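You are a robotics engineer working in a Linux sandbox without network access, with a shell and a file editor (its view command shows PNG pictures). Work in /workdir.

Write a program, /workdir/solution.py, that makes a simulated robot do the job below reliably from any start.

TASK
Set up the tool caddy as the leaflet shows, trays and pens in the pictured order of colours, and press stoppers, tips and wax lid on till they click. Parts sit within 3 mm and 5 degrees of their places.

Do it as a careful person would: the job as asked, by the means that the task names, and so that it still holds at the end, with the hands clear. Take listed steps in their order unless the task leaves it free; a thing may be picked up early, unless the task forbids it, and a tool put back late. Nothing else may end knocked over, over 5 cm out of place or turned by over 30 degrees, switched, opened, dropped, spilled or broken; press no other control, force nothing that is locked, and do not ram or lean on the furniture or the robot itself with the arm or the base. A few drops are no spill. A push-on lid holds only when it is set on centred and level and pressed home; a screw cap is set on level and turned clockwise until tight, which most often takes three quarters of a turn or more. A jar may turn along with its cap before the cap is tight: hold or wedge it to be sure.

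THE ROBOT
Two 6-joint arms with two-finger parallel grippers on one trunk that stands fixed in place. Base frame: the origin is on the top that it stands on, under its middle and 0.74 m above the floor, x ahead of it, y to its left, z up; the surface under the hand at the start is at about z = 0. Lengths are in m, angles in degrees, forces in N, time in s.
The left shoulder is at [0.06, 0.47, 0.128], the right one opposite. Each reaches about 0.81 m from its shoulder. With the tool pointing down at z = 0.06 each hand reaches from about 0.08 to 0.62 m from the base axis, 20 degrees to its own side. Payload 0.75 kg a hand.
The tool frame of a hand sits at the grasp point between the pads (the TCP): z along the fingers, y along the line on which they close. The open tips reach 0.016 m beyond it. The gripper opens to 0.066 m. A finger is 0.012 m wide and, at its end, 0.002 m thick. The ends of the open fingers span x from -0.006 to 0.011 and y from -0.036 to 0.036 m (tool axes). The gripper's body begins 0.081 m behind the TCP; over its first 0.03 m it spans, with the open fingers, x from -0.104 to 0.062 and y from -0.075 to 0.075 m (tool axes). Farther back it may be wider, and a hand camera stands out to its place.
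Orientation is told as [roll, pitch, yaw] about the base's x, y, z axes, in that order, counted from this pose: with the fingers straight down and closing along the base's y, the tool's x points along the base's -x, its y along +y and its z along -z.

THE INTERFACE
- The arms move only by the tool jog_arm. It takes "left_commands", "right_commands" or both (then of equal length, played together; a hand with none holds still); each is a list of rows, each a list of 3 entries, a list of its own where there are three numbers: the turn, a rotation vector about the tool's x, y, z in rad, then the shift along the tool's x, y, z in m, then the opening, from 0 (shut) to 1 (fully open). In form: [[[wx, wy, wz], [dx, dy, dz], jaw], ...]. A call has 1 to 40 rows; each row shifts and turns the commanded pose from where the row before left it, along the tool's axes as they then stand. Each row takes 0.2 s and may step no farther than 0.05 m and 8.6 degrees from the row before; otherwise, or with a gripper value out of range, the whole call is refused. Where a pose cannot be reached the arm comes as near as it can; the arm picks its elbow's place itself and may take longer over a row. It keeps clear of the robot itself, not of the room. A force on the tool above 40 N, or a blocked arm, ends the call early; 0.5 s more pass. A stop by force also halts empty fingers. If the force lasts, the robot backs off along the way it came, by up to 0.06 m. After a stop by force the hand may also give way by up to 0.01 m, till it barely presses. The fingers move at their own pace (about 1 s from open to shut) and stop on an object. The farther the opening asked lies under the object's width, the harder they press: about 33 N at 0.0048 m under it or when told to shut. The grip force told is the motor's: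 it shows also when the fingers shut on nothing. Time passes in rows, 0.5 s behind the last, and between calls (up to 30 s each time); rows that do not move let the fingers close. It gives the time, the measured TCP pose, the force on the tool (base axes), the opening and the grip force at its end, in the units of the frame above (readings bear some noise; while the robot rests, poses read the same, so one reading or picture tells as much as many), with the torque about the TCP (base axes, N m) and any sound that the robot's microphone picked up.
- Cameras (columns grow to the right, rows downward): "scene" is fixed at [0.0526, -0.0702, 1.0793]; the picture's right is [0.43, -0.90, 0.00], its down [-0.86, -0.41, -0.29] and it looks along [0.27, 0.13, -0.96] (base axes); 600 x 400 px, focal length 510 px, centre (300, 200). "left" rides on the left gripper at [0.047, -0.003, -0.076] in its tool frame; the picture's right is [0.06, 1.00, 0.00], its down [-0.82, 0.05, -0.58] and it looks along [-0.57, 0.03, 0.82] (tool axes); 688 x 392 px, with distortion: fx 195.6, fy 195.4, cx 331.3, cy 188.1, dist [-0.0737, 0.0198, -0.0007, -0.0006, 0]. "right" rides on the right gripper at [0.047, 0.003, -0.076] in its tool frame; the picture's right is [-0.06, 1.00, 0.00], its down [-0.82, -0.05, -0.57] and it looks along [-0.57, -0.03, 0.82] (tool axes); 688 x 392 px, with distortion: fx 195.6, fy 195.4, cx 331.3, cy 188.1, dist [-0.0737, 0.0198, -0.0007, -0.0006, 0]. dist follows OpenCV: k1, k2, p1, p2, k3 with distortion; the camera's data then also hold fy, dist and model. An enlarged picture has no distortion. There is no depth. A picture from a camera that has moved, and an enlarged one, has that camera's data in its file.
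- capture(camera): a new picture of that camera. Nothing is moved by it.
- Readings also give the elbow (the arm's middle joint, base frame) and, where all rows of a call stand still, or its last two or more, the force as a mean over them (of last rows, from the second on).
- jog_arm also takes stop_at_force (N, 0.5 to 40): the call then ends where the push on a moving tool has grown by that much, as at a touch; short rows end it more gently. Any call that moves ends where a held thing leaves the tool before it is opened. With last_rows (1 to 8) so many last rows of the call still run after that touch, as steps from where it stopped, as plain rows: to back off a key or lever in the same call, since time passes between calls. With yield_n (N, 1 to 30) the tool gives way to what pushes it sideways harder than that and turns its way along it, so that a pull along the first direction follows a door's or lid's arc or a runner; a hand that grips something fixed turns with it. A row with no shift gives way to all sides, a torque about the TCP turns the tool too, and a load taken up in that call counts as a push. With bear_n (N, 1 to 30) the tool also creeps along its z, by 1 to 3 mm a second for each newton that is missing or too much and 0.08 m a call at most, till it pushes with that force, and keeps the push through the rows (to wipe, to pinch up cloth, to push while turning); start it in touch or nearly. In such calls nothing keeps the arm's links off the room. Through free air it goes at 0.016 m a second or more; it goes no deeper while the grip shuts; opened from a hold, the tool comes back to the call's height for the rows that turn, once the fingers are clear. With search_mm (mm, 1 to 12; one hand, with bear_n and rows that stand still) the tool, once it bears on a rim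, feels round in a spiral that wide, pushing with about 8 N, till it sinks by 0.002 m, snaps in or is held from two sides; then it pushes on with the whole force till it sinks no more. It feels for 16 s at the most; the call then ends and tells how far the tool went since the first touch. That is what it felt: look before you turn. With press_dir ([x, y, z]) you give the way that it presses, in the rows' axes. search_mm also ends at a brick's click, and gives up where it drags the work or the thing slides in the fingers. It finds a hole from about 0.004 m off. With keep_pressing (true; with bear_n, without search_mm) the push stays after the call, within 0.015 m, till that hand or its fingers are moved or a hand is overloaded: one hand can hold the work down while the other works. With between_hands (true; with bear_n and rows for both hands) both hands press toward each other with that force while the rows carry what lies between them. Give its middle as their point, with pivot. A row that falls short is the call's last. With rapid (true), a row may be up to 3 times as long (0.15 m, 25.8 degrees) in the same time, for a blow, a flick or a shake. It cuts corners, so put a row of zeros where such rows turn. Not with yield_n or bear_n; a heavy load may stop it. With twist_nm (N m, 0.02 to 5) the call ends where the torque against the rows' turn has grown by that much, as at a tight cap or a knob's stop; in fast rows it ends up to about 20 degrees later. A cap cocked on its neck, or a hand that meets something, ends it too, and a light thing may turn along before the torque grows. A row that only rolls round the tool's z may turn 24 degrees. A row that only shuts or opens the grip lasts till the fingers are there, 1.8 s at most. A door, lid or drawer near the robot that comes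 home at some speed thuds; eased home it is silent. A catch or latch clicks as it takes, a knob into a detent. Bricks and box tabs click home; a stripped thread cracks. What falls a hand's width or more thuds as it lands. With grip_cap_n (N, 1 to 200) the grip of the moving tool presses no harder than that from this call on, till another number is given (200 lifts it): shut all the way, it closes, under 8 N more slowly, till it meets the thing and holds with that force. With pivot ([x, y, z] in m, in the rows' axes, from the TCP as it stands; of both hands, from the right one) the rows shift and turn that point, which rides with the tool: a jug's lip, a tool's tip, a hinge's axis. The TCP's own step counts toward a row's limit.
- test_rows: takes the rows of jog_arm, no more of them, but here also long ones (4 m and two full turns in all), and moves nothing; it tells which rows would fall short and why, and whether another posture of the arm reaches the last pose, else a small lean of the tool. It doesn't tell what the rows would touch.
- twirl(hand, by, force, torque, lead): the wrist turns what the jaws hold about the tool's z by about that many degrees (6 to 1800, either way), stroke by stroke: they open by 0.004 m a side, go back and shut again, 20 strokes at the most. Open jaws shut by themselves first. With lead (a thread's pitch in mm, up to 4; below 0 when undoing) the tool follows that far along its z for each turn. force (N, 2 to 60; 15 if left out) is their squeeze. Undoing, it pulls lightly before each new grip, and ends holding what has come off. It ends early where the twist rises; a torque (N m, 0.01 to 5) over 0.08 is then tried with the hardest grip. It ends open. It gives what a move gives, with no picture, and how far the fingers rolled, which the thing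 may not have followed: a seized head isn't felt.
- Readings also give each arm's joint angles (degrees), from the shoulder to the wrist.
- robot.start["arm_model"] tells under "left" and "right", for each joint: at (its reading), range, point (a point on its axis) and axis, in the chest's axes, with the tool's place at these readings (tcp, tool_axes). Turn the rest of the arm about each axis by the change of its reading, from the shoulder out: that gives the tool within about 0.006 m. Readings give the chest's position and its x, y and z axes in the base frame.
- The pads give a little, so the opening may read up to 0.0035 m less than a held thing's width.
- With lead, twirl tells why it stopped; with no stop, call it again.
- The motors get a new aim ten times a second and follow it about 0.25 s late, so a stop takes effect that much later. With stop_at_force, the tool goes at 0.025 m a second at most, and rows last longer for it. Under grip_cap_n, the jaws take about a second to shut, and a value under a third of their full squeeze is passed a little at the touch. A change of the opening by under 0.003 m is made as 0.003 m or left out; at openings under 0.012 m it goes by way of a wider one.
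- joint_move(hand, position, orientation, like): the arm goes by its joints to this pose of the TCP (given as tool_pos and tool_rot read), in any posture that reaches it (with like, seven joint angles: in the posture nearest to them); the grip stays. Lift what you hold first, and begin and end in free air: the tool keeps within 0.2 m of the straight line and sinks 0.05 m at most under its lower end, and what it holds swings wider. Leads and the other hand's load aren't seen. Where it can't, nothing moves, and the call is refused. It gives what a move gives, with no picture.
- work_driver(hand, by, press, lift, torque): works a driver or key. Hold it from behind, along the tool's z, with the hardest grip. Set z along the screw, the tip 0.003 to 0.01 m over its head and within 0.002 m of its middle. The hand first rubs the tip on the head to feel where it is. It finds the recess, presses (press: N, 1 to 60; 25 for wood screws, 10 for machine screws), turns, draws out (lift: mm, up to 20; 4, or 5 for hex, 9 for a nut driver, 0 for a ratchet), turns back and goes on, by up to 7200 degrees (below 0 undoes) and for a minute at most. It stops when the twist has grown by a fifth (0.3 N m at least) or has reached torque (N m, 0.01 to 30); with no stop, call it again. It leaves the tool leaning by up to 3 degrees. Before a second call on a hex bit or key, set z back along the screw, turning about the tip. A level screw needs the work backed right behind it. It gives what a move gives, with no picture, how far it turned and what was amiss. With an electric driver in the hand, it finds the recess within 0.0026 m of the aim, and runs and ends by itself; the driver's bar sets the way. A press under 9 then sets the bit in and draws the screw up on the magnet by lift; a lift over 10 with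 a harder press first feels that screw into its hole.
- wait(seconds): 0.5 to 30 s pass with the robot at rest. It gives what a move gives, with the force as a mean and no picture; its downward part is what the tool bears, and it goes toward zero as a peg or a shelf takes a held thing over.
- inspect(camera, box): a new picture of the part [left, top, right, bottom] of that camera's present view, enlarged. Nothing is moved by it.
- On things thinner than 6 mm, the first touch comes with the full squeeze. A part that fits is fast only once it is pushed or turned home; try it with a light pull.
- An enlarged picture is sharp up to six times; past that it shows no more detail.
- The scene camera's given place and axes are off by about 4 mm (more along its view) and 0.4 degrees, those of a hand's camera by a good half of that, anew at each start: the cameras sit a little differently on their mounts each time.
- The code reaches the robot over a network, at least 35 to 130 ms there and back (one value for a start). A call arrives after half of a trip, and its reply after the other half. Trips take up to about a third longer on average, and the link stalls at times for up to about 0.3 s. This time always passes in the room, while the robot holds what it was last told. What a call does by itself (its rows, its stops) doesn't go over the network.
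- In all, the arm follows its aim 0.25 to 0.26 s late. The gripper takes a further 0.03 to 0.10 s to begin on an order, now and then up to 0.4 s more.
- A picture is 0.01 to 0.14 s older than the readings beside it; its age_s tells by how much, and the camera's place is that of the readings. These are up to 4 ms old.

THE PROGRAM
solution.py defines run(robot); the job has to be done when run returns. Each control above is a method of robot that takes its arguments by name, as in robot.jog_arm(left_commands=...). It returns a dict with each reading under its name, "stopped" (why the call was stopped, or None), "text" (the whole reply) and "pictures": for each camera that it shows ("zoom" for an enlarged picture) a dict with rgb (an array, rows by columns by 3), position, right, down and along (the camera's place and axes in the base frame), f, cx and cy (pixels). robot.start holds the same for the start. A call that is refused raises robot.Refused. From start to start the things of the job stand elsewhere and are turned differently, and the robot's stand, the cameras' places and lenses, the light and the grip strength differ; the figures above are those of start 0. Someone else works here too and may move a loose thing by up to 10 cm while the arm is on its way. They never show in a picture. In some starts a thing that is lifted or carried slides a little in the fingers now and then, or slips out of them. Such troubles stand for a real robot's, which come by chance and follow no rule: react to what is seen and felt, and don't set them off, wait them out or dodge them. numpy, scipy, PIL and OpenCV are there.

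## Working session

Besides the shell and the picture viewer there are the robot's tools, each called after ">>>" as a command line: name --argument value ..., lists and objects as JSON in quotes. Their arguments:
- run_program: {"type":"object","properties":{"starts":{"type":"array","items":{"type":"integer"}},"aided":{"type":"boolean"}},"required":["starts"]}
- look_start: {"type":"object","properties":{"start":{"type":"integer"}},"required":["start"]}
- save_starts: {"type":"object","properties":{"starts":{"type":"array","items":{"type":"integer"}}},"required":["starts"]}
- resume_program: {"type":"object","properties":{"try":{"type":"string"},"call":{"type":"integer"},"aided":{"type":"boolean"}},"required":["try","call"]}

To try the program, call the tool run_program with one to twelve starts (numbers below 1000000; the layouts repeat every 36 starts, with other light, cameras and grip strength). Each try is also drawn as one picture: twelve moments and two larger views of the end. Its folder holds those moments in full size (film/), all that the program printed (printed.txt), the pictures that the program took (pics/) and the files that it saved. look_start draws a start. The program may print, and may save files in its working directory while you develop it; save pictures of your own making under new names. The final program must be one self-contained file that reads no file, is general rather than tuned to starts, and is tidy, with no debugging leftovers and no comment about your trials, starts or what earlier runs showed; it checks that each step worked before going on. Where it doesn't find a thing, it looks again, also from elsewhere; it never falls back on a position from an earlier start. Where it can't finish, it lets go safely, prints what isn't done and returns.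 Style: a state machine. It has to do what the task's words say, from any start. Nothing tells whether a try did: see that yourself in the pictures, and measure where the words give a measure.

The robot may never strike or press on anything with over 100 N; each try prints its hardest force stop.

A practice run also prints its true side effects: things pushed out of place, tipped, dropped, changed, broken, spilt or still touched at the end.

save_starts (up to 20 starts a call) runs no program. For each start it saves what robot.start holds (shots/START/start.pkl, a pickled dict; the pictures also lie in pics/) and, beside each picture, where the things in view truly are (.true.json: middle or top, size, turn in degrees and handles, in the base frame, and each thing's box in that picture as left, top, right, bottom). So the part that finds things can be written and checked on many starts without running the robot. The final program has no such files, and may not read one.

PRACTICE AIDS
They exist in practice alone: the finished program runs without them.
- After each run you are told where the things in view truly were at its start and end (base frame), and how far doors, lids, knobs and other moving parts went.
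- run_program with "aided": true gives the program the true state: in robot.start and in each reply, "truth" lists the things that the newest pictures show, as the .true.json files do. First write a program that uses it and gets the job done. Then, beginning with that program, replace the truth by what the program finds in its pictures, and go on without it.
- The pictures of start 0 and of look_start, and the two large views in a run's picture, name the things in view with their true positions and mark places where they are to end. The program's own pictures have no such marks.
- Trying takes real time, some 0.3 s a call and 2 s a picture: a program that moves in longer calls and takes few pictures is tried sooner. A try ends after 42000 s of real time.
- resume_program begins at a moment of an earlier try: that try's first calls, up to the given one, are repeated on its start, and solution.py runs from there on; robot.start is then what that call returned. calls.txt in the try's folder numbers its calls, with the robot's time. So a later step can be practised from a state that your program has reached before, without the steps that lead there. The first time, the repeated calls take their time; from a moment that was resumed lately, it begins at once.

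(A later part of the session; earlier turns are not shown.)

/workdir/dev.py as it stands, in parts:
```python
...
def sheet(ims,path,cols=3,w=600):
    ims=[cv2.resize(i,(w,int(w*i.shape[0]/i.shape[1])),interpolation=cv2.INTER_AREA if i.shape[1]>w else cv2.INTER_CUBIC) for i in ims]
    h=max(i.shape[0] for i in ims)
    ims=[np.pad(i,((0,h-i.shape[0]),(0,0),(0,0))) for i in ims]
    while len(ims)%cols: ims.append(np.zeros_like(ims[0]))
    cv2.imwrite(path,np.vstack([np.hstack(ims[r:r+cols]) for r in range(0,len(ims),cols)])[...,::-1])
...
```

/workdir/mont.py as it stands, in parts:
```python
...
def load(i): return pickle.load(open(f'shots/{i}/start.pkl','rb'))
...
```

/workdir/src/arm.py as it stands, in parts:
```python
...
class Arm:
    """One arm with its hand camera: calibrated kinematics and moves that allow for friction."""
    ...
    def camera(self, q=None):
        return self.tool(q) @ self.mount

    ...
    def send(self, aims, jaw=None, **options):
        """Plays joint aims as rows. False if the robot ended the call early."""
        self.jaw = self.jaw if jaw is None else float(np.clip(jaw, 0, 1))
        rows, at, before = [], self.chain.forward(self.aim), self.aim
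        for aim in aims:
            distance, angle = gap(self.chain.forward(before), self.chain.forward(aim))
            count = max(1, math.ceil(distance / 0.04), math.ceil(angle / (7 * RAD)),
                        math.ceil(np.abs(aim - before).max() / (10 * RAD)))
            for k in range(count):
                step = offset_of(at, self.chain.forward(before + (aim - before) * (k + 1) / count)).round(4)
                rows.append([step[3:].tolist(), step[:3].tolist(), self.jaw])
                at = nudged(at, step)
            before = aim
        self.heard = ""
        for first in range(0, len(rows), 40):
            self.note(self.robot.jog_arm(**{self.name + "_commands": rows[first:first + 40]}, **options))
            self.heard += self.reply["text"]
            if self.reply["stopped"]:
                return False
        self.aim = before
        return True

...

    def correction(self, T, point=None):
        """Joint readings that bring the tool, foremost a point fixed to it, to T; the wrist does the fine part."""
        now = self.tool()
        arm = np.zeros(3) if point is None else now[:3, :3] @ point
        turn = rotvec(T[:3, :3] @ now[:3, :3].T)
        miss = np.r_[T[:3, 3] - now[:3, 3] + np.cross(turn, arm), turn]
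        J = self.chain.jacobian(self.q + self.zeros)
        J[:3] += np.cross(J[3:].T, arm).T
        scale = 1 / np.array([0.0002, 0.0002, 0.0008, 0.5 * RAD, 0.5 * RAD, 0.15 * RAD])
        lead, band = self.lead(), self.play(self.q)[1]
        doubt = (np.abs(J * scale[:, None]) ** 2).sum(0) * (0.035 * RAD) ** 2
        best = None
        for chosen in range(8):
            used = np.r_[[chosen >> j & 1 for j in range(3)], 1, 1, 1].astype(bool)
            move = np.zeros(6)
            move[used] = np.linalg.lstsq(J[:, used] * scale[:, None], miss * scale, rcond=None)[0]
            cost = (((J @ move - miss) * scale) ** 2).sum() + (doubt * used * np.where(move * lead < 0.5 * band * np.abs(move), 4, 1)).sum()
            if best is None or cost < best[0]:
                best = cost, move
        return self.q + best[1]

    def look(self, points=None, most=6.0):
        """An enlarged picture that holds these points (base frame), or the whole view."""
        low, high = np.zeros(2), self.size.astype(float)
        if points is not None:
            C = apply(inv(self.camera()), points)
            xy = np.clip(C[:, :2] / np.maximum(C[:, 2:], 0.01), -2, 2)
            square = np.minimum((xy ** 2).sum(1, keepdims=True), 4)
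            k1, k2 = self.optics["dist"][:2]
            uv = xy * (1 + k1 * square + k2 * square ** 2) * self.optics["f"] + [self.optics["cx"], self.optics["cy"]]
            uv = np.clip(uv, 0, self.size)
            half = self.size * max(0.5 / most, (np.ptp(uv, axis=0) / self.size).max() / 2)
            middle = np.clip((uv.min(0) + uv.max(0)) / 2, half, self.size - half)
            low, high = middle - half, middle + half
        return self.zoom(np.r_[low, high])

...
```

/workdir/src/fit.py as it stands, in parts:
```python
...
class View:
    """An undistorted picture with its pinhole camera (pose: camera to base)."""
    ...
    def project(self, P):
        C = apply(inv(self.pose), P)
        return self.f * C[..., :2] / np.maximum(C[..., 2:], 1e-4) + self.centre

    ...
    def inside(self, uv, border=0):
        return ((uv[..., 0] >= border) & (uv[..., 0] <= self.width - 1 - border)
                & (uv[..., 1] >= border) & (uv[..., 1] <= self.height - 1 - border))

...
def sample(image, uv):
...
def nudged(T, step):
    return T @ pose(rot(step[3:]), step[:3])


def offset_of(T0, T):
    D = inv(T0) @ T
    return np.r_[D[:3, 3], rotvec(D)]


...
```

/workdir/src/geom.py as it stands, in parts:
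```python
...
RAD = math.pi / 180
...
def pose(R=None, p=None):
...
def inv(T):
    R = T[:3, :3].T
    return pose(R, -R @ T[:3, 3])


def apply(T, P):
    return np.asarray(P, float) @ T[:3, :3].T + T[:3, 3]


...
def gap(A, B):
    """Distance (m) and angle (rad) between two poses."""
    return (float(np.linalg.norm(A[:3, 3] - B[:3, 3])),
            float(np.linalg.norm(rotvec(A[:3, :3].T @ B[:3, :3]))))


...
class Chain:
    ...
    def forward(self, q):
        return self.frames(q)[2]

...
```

>>> run_program --starts '[0,1,2,3,4,5,6,7]' --aided true

```text
start 0: the program crashed; ended at 66 s after 56 calls; force stops 0; side effects: none; picture: runs/014_start0/film.png
truly, at the start (base frame, m): tool caddy middle [0.334, 0.005, 0.017], turned -91.0 degrees; spouted tray middle [0.258, 0.269, 0.009], turned 154.0 degrees; spouted tray middle [0.12, 0.113, 0.009], turned -9.0 degrees; spouted tray middle [0.379, 0.41, 0.009], turned 52.0 degrees; spouted tray middle [0.469, 0.205, 0.009], turned 5.0 degrees; resin pen middle [0.252, -0.351, 0.019], turned -80.0 degrees; resin pen middle [0.236, -0.255, 0.019], turned -80.0 degrees; resin pen middle [0.244, -0.304, 0.019], turned -80.0 degrees; wax pot middle [0.193, -0.163, 0.011], turned 42.0 degrees; spout stopper middle [0.385, 0.303, 0.005], turned 79.0 degrees; spout stopper middle [0.155, 0.299, 0.005], turned -133.0 degrees; spout stopper middle [0.546, 0.283, 0.005], turned -39.0 degrees; spout stopper middle [0.395, 0.175, 0.005], turned 30.0 degrees; placer tip middle [0.362, -0.171, 0.007], turned 131.0 degrees; placer tip middle [0.355, -0.292, 0.007], turned -114.0 degrees; placer tip middle [0.359, -0.443, 0.007], turned 107.0 degrees
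truly, at the end (base frame, m): tool caddy middle [0.334, 0.005, 0.017], turned -91.0 degrees; spouted tray middle [0.258, 0.269, 0.009], turned 154.0 degrees; spouted tray middle [0.12, 0.113, 0.009], turned -9.0 degrees; spouted tray middle [0.379, 0.41, 0.009], turned 52.0 degrees; spouted tray middle [0.469, 0.205, 0.009], turned 5.0 degrees; resin pen middle [0.252, -0.351, 0.019], turned -80.0 degrees; resin pen middle [0.236, -0.255, 0.019], turned -80.0 degrees; resin pen middle [0.244, -0.304, 0.019], turned -80.0 degrees; wax pot middle [0.193, -0.163, 0.011], turned 42.0 degrees; spout stopper middle [0.385, 0.303, 0.005], turned 79.0 degrees; spout stopper middle [0.155, 0.299, 0.005], turned -133.0 degrees; spout stopper middle [0.546, 0.283, 0.005], turned -39.0 degrees; spout stopper middle [0.395, 0.175, 0.005], turned 30.0 degrees; placer tip middle [0.362, -0.171, 0.007], turned 131.0 degrees; placer tip middle [0.355, -0.292, 0.007], turned -114.0 degrees; placer tip middle [0.359, -0.443, 0.007], turned 107.0 degrees
[  50.  -30.  100.   10.  117. -130.] [0.1389 0.3299 0.3269]
[  43.  -27.  100.   -4.  103. -142.] [0.2284 0.3296 0.31  ]
[  30.  -14.   92.   -8.   89. -154.] [0.3554 0.3272 0.3049]
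[  26.   -7.   90.  -14.   70. -156.] [0.4465 0.3284 0.3014]
[  62.  -18.   91.   11.  112. -118.] [ 0.1377 -0.2521  0.325 ]
[  55.  -16.   91.   -4.  101. -129.] [ 0.229  -0.249   0.3093]
[  42.   -5.   83.  -10.   91. -142.] [ 0.3535 -0.25    0.3033]
[  37.    1.   81.  -19.   74. -145.] [ 0.4487 -0.2516  0.3011]
Traceback (most recent call last):
  File "solution.py", line 39, in run
    a.follow([q,q]); keep('cal',a.look(apply(C,CADDY.corners*[1.2,1.3,1])))
    ~~~~~~~~^^^^^^^
  File "/workdir/src/arm.py", line 142, in follow
    if not self.send(aims, jaw):
           ~~~~~~~~~^^^^^^^^^^^
  File "/workdir/src/arm.py", line 119, in send
    self.note(self.robot.jog_arm(**{self.name + "_commands": rows[first:first + 40]}, **options))
              ~~~~~~~~~~~~~~~~~~^^^^^^^^^^^^^^^^^^^^^^^^^^^^^^^^^^^^^^^^^^^^^^^^^^^^^^^^^^^^^^^^
Refused: row 8 steps farther than a row can; nothing moved

start 1: the program crashed; ended at 31 s after 29 calls; force stops 0; side effects: none; picture: runs/014_start1/film.png
truly, at the start (base frame, m): tool caddy middle [0.377, -0.056, 0.017], turned -99.0 degrees; spouted tray middle [0.231, 0.185, 0.009], turned -145.0 degrees; spouted tray middle [0.16, 0.319, 0.009], turned -149.0 degrees; spouted tray middle [0.38, 0.291, 0.009], turned 156.0 degrees; spouted tray middle [0.146, -0.025, 0.009], turned 82.0 degrees; resin pen middle [0.222, -0.356, 0.019], turned -52.0 degrees; resin pen middle [0.162, -0.28, 0.019], turned -52.0 degrees; resin pen middle [0.192, -0.319, 0.019], turned -52.0 degrees; wax pot middle [0.13, -0.106, 0.011], turned 152.0 degrees; spout stopper middle [0.446, 0.366, 0.005], turned -164.0 degrees; spout stopper middle [0.417, 0.209, 0.005], turned 31.0 degrees; spout stopper middle [0.31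, 0.244, 0.005], turned 169.0 degrees; spout stopper middle [0.356, 0.144, 0.005], turned 145.0 degrees; placer tip middle [0.21, -0.108, 0.007], turned -48.0 degrees; placer tip middle [0.372, -0.427, 0.007], turned -1.0 degrees; placer tip middle [0.349, -0.294, 0.007], turned -134.0 degrees
truly, at the end (base frame, m): tool caddy middle [0.377, -0.056, 0.017], turned -99.0 degrees; spouted tray middle [0.231, 0.185, 0.009], turned -145.0 degrees; spouted tray middle [0.16, 0.319, 0.009], turned -149.0 degrees; spouted tray middle [0.38, 0.291, 0.009], turned 156.0 degrees; spouted tray middle [0.146, -0.025, 0.009], turned 82.0 degrees; resin pen middle [0.222, -0.356, 0.019], turned -52.0 degrees; resin pen middle [0.162, -0.28, 0.019], turned -52.0 degrees; resin pen middle [0.192, -0.319, 0.019], turned -52.0 degrees; wax pot middle [0.13, -0.106, 0.011], turned 152.0 degrees; spout stopper middle [0.446, 0.366, 0.005], turned -164.0 degrees; spout stopper middle [0.417, 0.209, 0.005], turned 31.0 degrees; spout stopper middle [0.31, 0.244, 0.005], turned 169.0 degrees; spout stopper middle [0.356, 0.144, 0.005], turned 145.0 degrees; placer tip middle [0.21, -0.108, 0.007], turned -48.0 degrees; placer tip middle [0.372, -0.427, 0.007], turned -1.0 degrees; placer tip middle [0.349, -0.294, 0.007], turned -134.0 degrees
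[  50.  -30.  100.   10.  117. -130.] [0.1368 0.3306 0.3257]
[  43.  -27.  100.   -4.  103. -142.] [0.2295 0.3304 0.3101]
[  30.  -14.   92.   -8.   89. -154.] [0.3552 0.3305 0.3037]
[  26.   -7.   90.  -14.   70. -156.] [0.4472 0.3291 0.3009]
Traceback (most recent call last):
  File "solution.py", line 39, in run
    a.follow([q,q]); keep('cal',a.look(apply(C,CADDY.corners*[1.2,1.3,1])))
    ~~~~~~~~^^^^^^^
  File "/workdir/src/arm.py", line 142, in follow
    if not self.send(aims, jaw):
           ~~~~~~~~~^^^^^^^^^^^
  File "/workdir/src/arm.py", line 119, in send
    self.note(self.robot.jog_arm(**{self.name + "_commands": rows[first:first + 40]}, **options))
              ~~~~~~~~~~~~~~~~~~^^^^^^^^^^^^^^^^^^^^^^^^^^^^^^^^^^^^^^^^^^^^^^^^^^^^^^^^^^^^^^^^
Refused: row 8 steps farther than a row can; nothing moved

start 2: the program ran to its end; ended at 82 s after 68 calls; force stops 0; side effects: none; picture: runs/014_start2/film.png
truly, at the start (base frame, m): tool caddy middle [0.349, -0.027, 0.017], turned -92.0 degrees; spouted tray middle [0.382, 0.427, 0.009], turned -54.0 degrees; spouted tray middle [0.219, 0.173, 0.009], turned 8.0 degrees; spouted tray middle [0.626, 0.252, 0.009], turned 124.0 degrees; spouted tray middle [0.172, 0.042, 0.009], turned -85.0 degrees; resin pen middle [0.242, -0.365, 0.019], turned -89.0 degrees; resin pen middle [0.24, -0.267, 0.019], turned -89.0 degrees; resin pen middle [0.241, -0.317, 0.019], turned -89.0 degrees; wax pot middle [0.196, -0.169, 0.011], turned -74.0 degrees; spout stopper middle [0.473, 0.225, 0.005], turned 123.0 degrees; spout stopper middle [0.295, 0.273, 0.005], turned 56.0 degrees; spout stopper middle [0.297, 0.369, 0.005], turned 62.0 degrees; spout stopper middle [0.403, 0.156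, 0.005], turned -137.0 degrees; placer tip middle [0.47, -0.004, 0.007], turned -161.0 degrees; placer tip middle [0.421, -0.272, 0.007], turned -159.0 degrees; wax pot lid middle [0.449, -0.21, 0.006], turned -147.0 degrees
truly, at the end (base frame, m): tool caddy middle [0.349, -0.027, 0.017], turned -92.0 degrees; spouted tray middle [0.382, 0.427, 0.009], turned -54.0 degrees; spouted tray middle [0.219, 0.173, 0.009], turned 8.0 degrees; spouted tray middle [0.626, 0.252, 0.009], turned 124.0 degrees; spouted tray middle [0.172, 0.042, 0.009], turned -85.0 degrees; resin pen middle [0.242, -0.365, 0.019], turned -89.0 degrees; resin pen middle [0.24, -0.267, 0.019], turned -89.0 degrees; resin pen middle [0.241, -0.317, 0.019], turned -89.0 degrees; wax pot middle [0.196, -0.169, 0.011], turned -74.0 degrees; spout stopper middle [0.473, 0.225, 0.005], turned 123.0 degrees; spout stopper middle [0.295, 0.273, 0.005], turned 56.0 degrees; spout stopper middle [0.297, 0.369, 0.005], turned 62.0 degrees; spout stopper middle [0.403, 0.156, 0.005], turned -137.0 degrees; placer tip middle [0.47, -0.004, 0.007], turned -161.0 degrees; placer tip middle [0.555, -0.378, 0.007], turned -164.0 degrees; placer tip middle [0.421, -0.272, 0.007], turned -159.0 degrees
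[  50.  -30.  100.   10.  117. -130.] [0.1374 0.3302 0.3258]
[  43.  -27.  100.   -4.  103. -142.] [0.2291 0.3307 0.3093]
[  30.  -14.   92.   -8.   89. -154.] [0.3548 0.3299 0.3042]
[  26.   -7.   90.  -14.   70. -156.] [0.4472 0.3297 0.3017]
[  62.  -18.   91.   11.  112. -118.] [ 0.1383 -0.251   0.3254]
[  55.  -16.   91.   -4.  102. -129.] [ 0.2278 -0.2505  0.3097]
[  42.   -5.   83.  -10.   91. -142.] [ 0.353  -0.2519  0.3028]
[  37.    1.   81.  -19.   74. -145.] [ 0.4466 -0.2518  0.2994]
84.18985676765442

start 3: the program ran to its end; ended at 86 s after 68 calls; force stops 0; side effects: none; picture: runs/014_start3/film.png
truly, at the start (base frame, m): tool caddy middle [0.226, -0.001, 0.017], turned 165.0 degrees; spouted tray middle [0.232, 0.266, 0.009], turned 126.0 degrees; spouted tray middle [0.374, 0.442, 0.009], turned 18.0 degrees; spouted tray middle [0.231, 0.411, 0.009], turned -35.0 degrees; spouted tray middle [0.374, 0.18, 0.009], turned 63.0 degrees; resin pen middle [0.264, -0.363, 0.019], turned -60.0 degrees; resin pen middle [0.216, -0.278, 0.019], turned -60.0 degrees; resin pen middle [0.24, -0.321, 0.019], turned -60.0 degrees; wax pot middle [0.435, -0.066, 0.011], turned -177.0 degrees; spout stopper middle [0.653, 0.159, 0.005], turned -53.0 degrees; spout stopper middle [0.421, 0.089, 0.005], turned 77.0 degrees; spout stopper middle [0.584, 0.316, 0.005], turned 75.0 degrees; spout stopper middle [0.519, 0.313, 0.005], turned 34.0 degrees; placer tip middle [0.338, -0.166, 0.007], turned 146.0 degrees; placer tip middle [0.415, -0.416, 0.007], turned -138.0 degrees; placer tip middle [0.497, -0.376, 0.007], turned -83.0 degrees
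truly, at the end (base frame, m): tool caddy middle [0.226, -0.001, 0.017], turned 165.0 degrees; spouted tray middle [0.232, 0.266, 0.009], turned 126.0 degrees; spouted tray middle [0.374, 0.442, 0.009], turned 18.0 degrees; spouted tray middle [0.231, 0.411, 0.009], turned -35.0 degrees; spouted tray middle [0.374, 0.18, 0.009], turned 63.0 degrees; resin pen middle [0.264, -0.363, 0.019], turned -60.0 degrees; resin pen middle [0.216, -0.278, 0.019], turned -60.0 degrees; resin pen middle [0.24, -0.321, 0.019], turned -60.0 degrees; wax pot middle [0.435, -0.066, 0.011], turned -177.0 degrees; spout stopper middle [0.653, 0.159, 0.005], turned -53.0 degrees; spout stopper middle [0.421, 0.089, 0.005], turned 77.0 degrees; spout stopper middle [0.584, 0.316, 0.005], turned 75.0 degrees; spout stopper middle [0.519, 0.313, 0.005], turned 34.0 degrees; placer tip middle [0.338, -0.166, 0.007], turned 146.0 degrees; placer tip middle [0.415, -0.416, 0.007], turned -138.0 degrees; placer tip middle [0.497, -0.376, 0.007], turned -83.0 degrees
[  50.  -30.  100.   10.  117. -130.] [0.1384 0.3299 0.3261]
[  43.  -27.  100.   -4.  103. -142.] [0.2282 0.33   0.3102]
[  30.  -14.   92.   -8.   89. -154.] [0.3544 0.3293 0.3042]
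[  26.   -7.   90.  -14.   70. -156.] [0.4473 0.3295 0.3003]
[  62.  -18.   91.   11.  112. -118.] [ 0.1381 -0.2511  0.3257]
[  55.  -16.   91.   -4.  102. -129.] [ 0.23   -0.251   0.3093]
[  42.   -5.   83.  -10.   91. -142.] [ 0.354  -0.2507  0.3043]
[  37.    1.   81.  -19.   74. -145.] [ 0.4472 -0.2512  0.301 ]
87.69549059867859

start 4: the program ran to its end; ended at 91 s after 68 calls; force stops 0; side effects: none; picture: runs/014_start4/film.png
truly, at the start (base frame, m): tool caddy middle [0.314, -0.059, 0.017], turned -90.0 degrees; spouted tray middle [0.4, 0.243, 0.009], turned 52.0 degrees; spouted tray middle [0.284, 0.277, 0.009], turned 132.0 degrees; spouted tray middle [0.406, 0.355, 0.009], turned -162.0 degrees; spouted tray middle [0.158, 0.17, 0.009], turned -86.0 degrees; resin pen middle [0.417, -0.405, 0.019], turned -63.0 degrees; resin pen middle [0.373, -0.317, 0.019], turned -63.0 degrees; resin pen middle [0.396, -0.362, 0.019], turned -63.0 degrees; wax pot middle [0.443, -0.185, 0.011], turned -20.0 degrees; spout stopper middle [0.336, 0.41, 0.005], turned -13.0 degrees; spout stopper middle [0.22, 0.422, 0.005], turned -119.0 degrees; spout stopper middle [0.408, 0.147, 0.005], turned -10.0 degrees; spout stopper middle [0.548, 0.33, 0.005], turned 37.0 degrees; placer tip middle [0.177, -0.198, 0.007], turned 97.0 degrees; placer tip middle [0.229, -0.332, 0.007], turned -93.0 degrees; placer tip middle [0.266, -0.292, 0.007], turned 77.0 degrees
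truly, at the end (base frame, m): tool caddy middle [0.314, -0.059, 0.017], turned -90.0 degrees; spouted tray middle [0.4, 0.243, 0.009], turned 52.0 degrees; spouted tray middle [0.284, 0.277, 0.009], turned 132.0 degrees; spouted tray middle [0.406, 0.355, 0.009], turned -162.0 degrees; spouted tray middle [0.158, 0.17, 0.009], turned -86.0 degrees; resin pen middle [0.417, -0.405, 0.019], turned -63.0 degrees; resin pen middle [0.373, -0.317, 0.019], turned -63.0 degrees; resin pen middle [0.396, -0.362, 0.019], turned -63.0 degrees; wax pot middle [0.443, -0.185, 0.011], turned -20.0 degrees; spout stopper middle [0.336, 0.41, 0.005], turned -13.0 degrees; spout stopper middle [0.22, 0.422, 0.005], turned -119.0 degrees; spout stopper middle [0.408, 0.147, 0.005], turned -10.0 degrees; spout stopper middle [0.548, 0.33, 0.005], turned 37.0 degrees; placer tip middle [0.177, -0.198, 0.007], turned 97.0 degrees; placer tip middle [0.229, -0.332, 0.007], turned -93.0 degrees; placer tip middle [0.266, -0.292, 0.007], turned 77.0 degrees
[  50.  -30.  100.   10.  117. -130.] [0.1376 0.3294 0.3257]
[  43.  -27.  100.   -4.  103. -142.] [0.2293 0.3298 0.3105]
[  30.  -14.   92.   -8.   89. -154.] [0.354  0.3281 0.3038]
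[  26.   -7.   90.  -14.   70. -156.] [0.4468 0.3288 0.3015]
[  62.  -18.   91.   11.  112. -118.] [ 0.1374 -0.2517  0.326 ]
[  55.  -16.   91.   -4.  102. -129.] [ 0.2286 -0.2503  0.3103]
[  42.   -5.   83.  -10.   91. -142.] [ 0.3545 -0.2516  0.3032]
[  37.    1.   81.  -19.   74. -145.] [ 0.4469 -0.25    0.2994]
89.4844138622284

start 5: the program ran to its end; ended at 84 s after 68 calls; force stops 0; side effects: none; picture: runs/014_start5/film.png
truly, at the start (base frame, m): tool caddy middle [0.241, 0.197, 0.017], turned 1.0 degrees; spouted tray middle [0.23, 0.511, 0.009], turned -115.0 degrees; spouted tray middle [0.395, 0.51, 0.009], turned -6.0 degrees; spouted tray middle [0.463, 0.608, 0.009], turned 106.0 degrees; spouted tray middle [0.03, 0.27, 0.009], turned 175.0 degrees; resin pen middle [0.239, -0.12, 0.019], turned -102.0 degrees; resin pen middle [0.26, -0.024, 0.019], turned -102.0 degrees; resin pen middle [0.249, -0.073, 0.019], turned -102.0 degrees; wax pot middle [0.4, 0.072, 0.011], turned 0.0 degrees; spout stopper middle [0.276, 0.416, 0.005], turned -124.0 degrees; spout stopper middle [0.37, 0.704, 0.005], turned -179.0 degrees; spout stopper middle [0.205, 0.385, 0.005], turned 51.0 degrees; placer tip middle [0.341, 0.333, 0.007], turned -120.0 degrees; placer tip middle [0.334, -0.175, 0.007], turned 175.0 degrees; placer tip middle [0.466, -0.158, 0.007], turned 17.0 degrees; wax pot lid middle [0.295, 0.049, 0.006], turned -42.0 degrees
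truly, at the end (base frame, m): tool caddy middle [0.241, 0.197, 0.017], turned 1.0 degrees; spouted tray middle [0.23, 0.511, 0.009], turned -115.0 degrees; spouted tray middle [0.395, 0.51, 0.009], turned -6.0 degrees; spouted tray middle [0.463, 0.608, 0.009], turned 106.0 degrees; spouted tray middle [0.03, 0.27, 0.009], turned 175.0 degrees; resin pen middle [0.239, -0.12, 0.019], turned -102.0 degrees; resin pen middle [0.26, -0.024, 0.019], turned -102.0 degrees; resin pen middle [0.249, -0.073, 0.019], turned -102.0 degrees; wax pot middle [0.4, 0.072, 0.011], turned 0.0 degrees; spout stopper middle [0.276, 0.416, 0.005], turned -124.0 degrees; spout stopper middle [0.37, 0.704, 0.005], turned -179.0 degrees; spout stopper middle [0.205, 0.385, 0.005], turned 51.0 degrees; placer tip middle [0.341, 0.333, 0.007], turned -120.0 degrees; placer tip middle [0.334, -0.175, 0.007], turned 175.0 degrees; placer tip middle [0.466, -0.158, 0.007], turned 17.0 degrees; wax pot lid middle [0.295, 0.049, 0.006], turned -42.0 degrees
[  50.  -30.  100.   10.  117. -130.] [0.1375 0.3297 0.3256]
[  43.  -27.  100.   -4.  103. -142.] [0.2288 0.3294 0.3094]
[  30.  -14.   92.   -8.   89. -154.] [0.3545 0.3313 0.306 ]
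[  26.   -7.   90.  -14.   70. -156.] [0.4463 0.3297 0.3018]
[  62.  -18.   91.   11.  112. -118.] [ 0.1367 -0.251   0.3251]
[  55.  -16.   91.   -4.  102. -129.] [ 0.2283 -0.251   0.3076]
[  42.   -5.   83.  -10.   91. -142.] [ 0.3531 -0.2511  0.3035]
[  37.    1.   81.  -19.   75. -145.] [ 0.4478 -0.2495  0.2999]
86.46327829360962

start 6: the program crashed; ended at 66 s after 58 calls; force stops 0; side effects: none; picture: runs/014_start6/film.png
truly, at the start (base frame, m): tool caddy middle [0.312, 0.035, 0.017], turned -11.0 degrees; spouted tray middle [0.285, 0.214, 0.009], turned 172.0 degrees; spouted tray middle [0.432, 0.211, 0.009], turned 174.0 degrees; spouted tray middle [0.312, 0.363, 0.009], turned -34.0 degrees; spouted tray middle [0.087, 0.159, 0.009], turned 132.0 degrees; resin pen middle [0.379, -0.352, 0.019], turned -104.0 degrees; resin pen middle [0.402, -0.257, 0.019], turned -104.0 degrees; resin pen middle [0.39, -0.305, 0.019], turned -104.0 degrees; wax pot middle [0.121, -0.078, 0.011], turned 154.0 degrees; spout stopper middle [0.351, 0.225, 0.005], turned 101.0 degrees; spout stopper middle [0.355, 0.177, 0.005], turned -2.0 degrees; spout stopper middle [0.418, 0.355, 0.005], turned -55.0 degrees; spout stopper middle [0.203, 0.369, 0.005], turned -78.0 degrees; placer tip middle [0.263, -0.103, 0.007], turned -49.0 degrees; placer tip middle [0.166, -0.187, 0.007], turned 154.0 degrees; placer tip middle [0.49, -0.297, 0.007], turned 69.0 degrees
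truly, at the end (base frame, m): tool caddy middle [0.312, 0.035, 0.017], turned -11.0 degrees; spouted tray middle [0.285, 0.214, 0.009], turned 172.0 degrees; spouted tray middle [0.432, 0.211, 0.009], turned 174.0 degrees; spouted tray middle [0.312, 0.363, 0.009], turned -34.0 degrees; spouted tray middle [0.087, 0.159, 0.009], turned 132.0 degrees; resin pen middle [0.379, -0.352, 0.019], turned -104.0 degrees; resin pen middle [0.402, -0.257, 0.019], turned -104.0 degrees; resin pen middle [0.39, -0.305, 0.019], turned -104.0 degrees; wax pot middle [0.121, -0.078, 0.011], turned 154.0 degrees; spout stopper middle [0.351, 0.225, 0.005], turned 101.0 degrees; spout stopper middle [0.355, 0.177, 0.005], turned -2.0 degrees; spout stopper middle [0.418, 0.355, 0.005], turned -55.0 degrees; spout stopper middle [0.203, 0.369, 0.005], turned -78.0 degrees; placer tip middle [0.263, -0.103, 0.007], turned -49.0 degrees; placer tip middle [0.166, -0.187, 0.007], turned 154.0 degrees; placer tip middle [0.49, -0.297, 0.007], turned 69.0 degrees
[  50.  -30.  100.   10.  117. -130.] [0.1383 0.3303 0.3248]
[  43.  -27.  100.   -4.  103. -142.] [0.2297 0.3312 0.3104]
[  30.  -14.   92.   -8.   89. -154.] [0.3553 0.3292 0.3052]
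[  26.   -7.   90.  -14.   70. -156.] [0.4487 0.3295 0.3005]
[  62.  -18.   91.   11.  112. -118.] [ 0.1375 -0.2509  0.3262]
[  55.  -16.   91.   -4.  102. -129.] [ 0.2279 -0.2515  0.3098]
[  42.   -5.   83.  -10.   91. -142.] [ 0.3546 -0.2519  0.305 ]
[  37.    1.   81.  -19.   74. -145.] [ 0.4472 -0.2513  0.3008]
Traceback (most recent call last):
  File "solution.py", line 39, in run
    a.follow([q,q]); keep('cal',a.look(apply(C,CADDY.corners*[1.2,1.3,1])))
    ~~~~~~~~^^^^^^^
  File "/workdir/src/arm.py", line 142, in follow
    if not self.send(aims, jaw):
           ~~~~~~~~~^^^^^^^^^^^
  File "/workdir/src/arm.py", line 119, in send
    self.note(self.robot.jog_arm(**{self.name + "_commands": rows[first:first + 40]}, **options))
              ~~~~~~~~~~~~~~~~~~^^^^^^^^^^^^^^^^^^^^^^^^^^^^^^^^^^^^^^^^^^^^^^^^^^^^^^^^^^^^^^^^
Refused: row 11 steps farther than a row can; nothing moved

start 7: the program ran to its end; ended at 84 s after 68 calls; force stops 0; side effects: none; picture: runs/014_start7/film.png
truly, at the start (base frame, m): tool caddy middle [0.258, 0.087, 0.017], turned 28.0 degrees; spouted tray middle [0.466, 0.097, 0.009], turned -176.0 degrees; spouted tray middle [0.369, 0.547, 0.009], turned 93.0 degrees; spouted tray middle [0.59, 0.363, 0.009], turned 173.0 degrees; spouted tray middle [0.195, 0.327, 0.009], turned 93.0 degrees; resin pen middle [0.283, -0.238, 0.019], turned -101.0 degrees; resin pen middle [0.301, -0.142, 0.019], turned -101.0 degrees; resin pen middle [0.292, -0.191, 0.019], turned -101.0 degrees; wax pot middle [0.464, -0.075, 0.011], turned -80.0 degrees; spout stopper middle [0.395, 0.284, 0.005], turned -49.0 degrees; spout stopper middle [0.456, 0.256, 0.005], turned -161.0 degrees; spout stopper middle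 [0.489, 0.384, 0.005], turned -138.0 degrees; spout stopper middle [0.335, 0.425, 0.005], turned 22.0 degrees; placer tip middle [0.477, 0.002, 0.007], turned 58.0 degrees; placer tip middle [0.198, -0.175, 0.007], turned 131.0 degrees; placer tip middle [0.447, -0.163, 0.007], turned 40.0 degrees
truly, at the end (base frame, m): tool caddy middle [0.258, 0.087, 0.017], turned 28.0 degrees; spouted tray middle [0.466, 0.097, 0.009], turned -176.0 degrees; spouted tray middle [0.369, 0.547, 0.009], turned 93.0 degrees; spouted tray middle [0.59, 0.363, 0.009], turned 173.0 degrees; spouted tray middle [0.195, 0.327, 0.009], turned 93.0 degrees; resin pen middle [0.283, -0.238, 0.019], turned -101.0 degrees; resin pen middle [0.301, -0.142, 0.019], turned -101.0 degrees; resin pen middle [0.292, -0.191, 0.019], turned -101.0 degrees; wax pot middle [0.464, -0.075, 0.011], turned -80.0 degrees; spout stopper middle [0.395, 0.284, 0.005], turned -49.0 degrees; spout stopper middle [0.456, 0.256, 0.005], turned -161.0 degrees; spout stopper middle [0.489, 0.384, 0.005], turned -138.0 degrees; spout stopper middle [0.335, 0.425, 0.005], turned 22.0 degrees; placer tip middle [0.477, 0.002, 0.007], turned 58.0 degrees; placer tip middle [0.198, -0.175, 0.007], turned 131.0 degrees; placer tip middle [0.447, -0.163, 0.007], turned 40.0 degrees
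[  50.  -30.  100.   10.  117. -130.] [0.1378 0.3292 0.3259]
[  43.  -27.  100.   -4.  103. -141.] [0.2296 0.3292 0.3108]
[  30.  -14.   92.   -8.   89. -154.] [0.3536 0.3298 0.3046]
[  26.   -7.   90.  -14.   70. -156.] [0.4478 0.3301 0.3013]
[  62.  -18.   91.   11.  112. -118.] [ 0.1367 -0.2516  0.3257]
[  55.  -16.   91.   -4.  102. -129.] [ 0.2294 -0.2506  0.3099]
[  42.   -5.   83.  -10.   91. -142.] [ 0.3542 -0.2511  0.3031]
[  37.    1.   81.  -19.   74. -145.] [ 0.4467 -0.251   0.3008]
85.91055607795715
```

```bash
cd /workdir && python - <<'E'
s=open('src/arm.py').read()
old=s[s.index("        for aim in aims:\n            distance"):s.index("            before = aim\n        self.heard")]
new='''        for aim in aims:
            count = 0
            while True:
                count += 1
                marks = [self.chain.forward(before + (aim - before) * k / count) for k in range(count + 1)]
                if (np.max([gap(a, b) for a, b in zip(marks, marks[1:])], 0) < (0.045, 8 * RAD)).all():
                    break
            for mark in marks[1:]:
                step = offset_of(at, mark).round(4)
                rows.append([step[3:].tolist(), step[:3].tolist(), self.jaw])
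                at = nudged(at, step)
'''
s=s.replace(old,new)
s=s.replace("            count = 0\n","            count = int(np.abs(aim - before).max() / (10 * RAD))\n")
i=s.index("    def correction("); j=s.index("    def look(")
s=s[:i]+s[j:]
open('src/arm.py','w').write(s)
E
cat > replay.py <<'E'
"""dev: load survey logs"""
from dev import *
from arm import *
from parts import *
class Fake: pass
def load_log(path):
    L=pickle.load(open(path,'rb')); r=Fake(); r.start=L['start']
    arms={n:Arm(r,n) for n in ('left','right')}
    views=[]
    for d in L['views']:
        a=arms[d['h']]; v=View(d['pic'],a.camera(d['q'])); v.arm,v.q,v.opening,v.tag=a,d['q'],d['opening'],d['tag']; views.append(v)
    return L,arms,views
def refresh(views):
    for v in views: v.pose=v.arm.camera(v.q)
E
cat > t1.py <<'E'
from replay import *
ims=[]
for s in (3,5):
    L,arms,views=load_log(f'runs/014_start{s}/log.pkl')
    xs=np.arange(0.8,-0.1,-0.002); ys=np.arange(0.85,-0.65,-0.002)
    P=np.stack(np.meshgrid(xs,ys,indexing='ij')+(np.full((len(xs),len(ys)),0.008),),-1)
    best=np.zeros(P.shape[:2]); out=np.zeros(P.shape,np.uint8)
    for v in views:
        if v.tag!='survey': continue
        uv=v.project(P); d=v.pose[:3,3]-P; w=d[...,2]/np.linalg.norm(d,axis=2)*v.inside(uv,2)*(apply(inv(v.pose),P)[...,2]>0.05)
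        m=w>best; out[m]=sample(v.rgb,uv)[m]; best[m]=w[m]
    ims.append(out); ims+= [v.rgb for v in views if v.tag=='leaf'][:1]
sheet(ims,'v/a.png',2,750)
E
python t1.py
```

```text
(no output)
```

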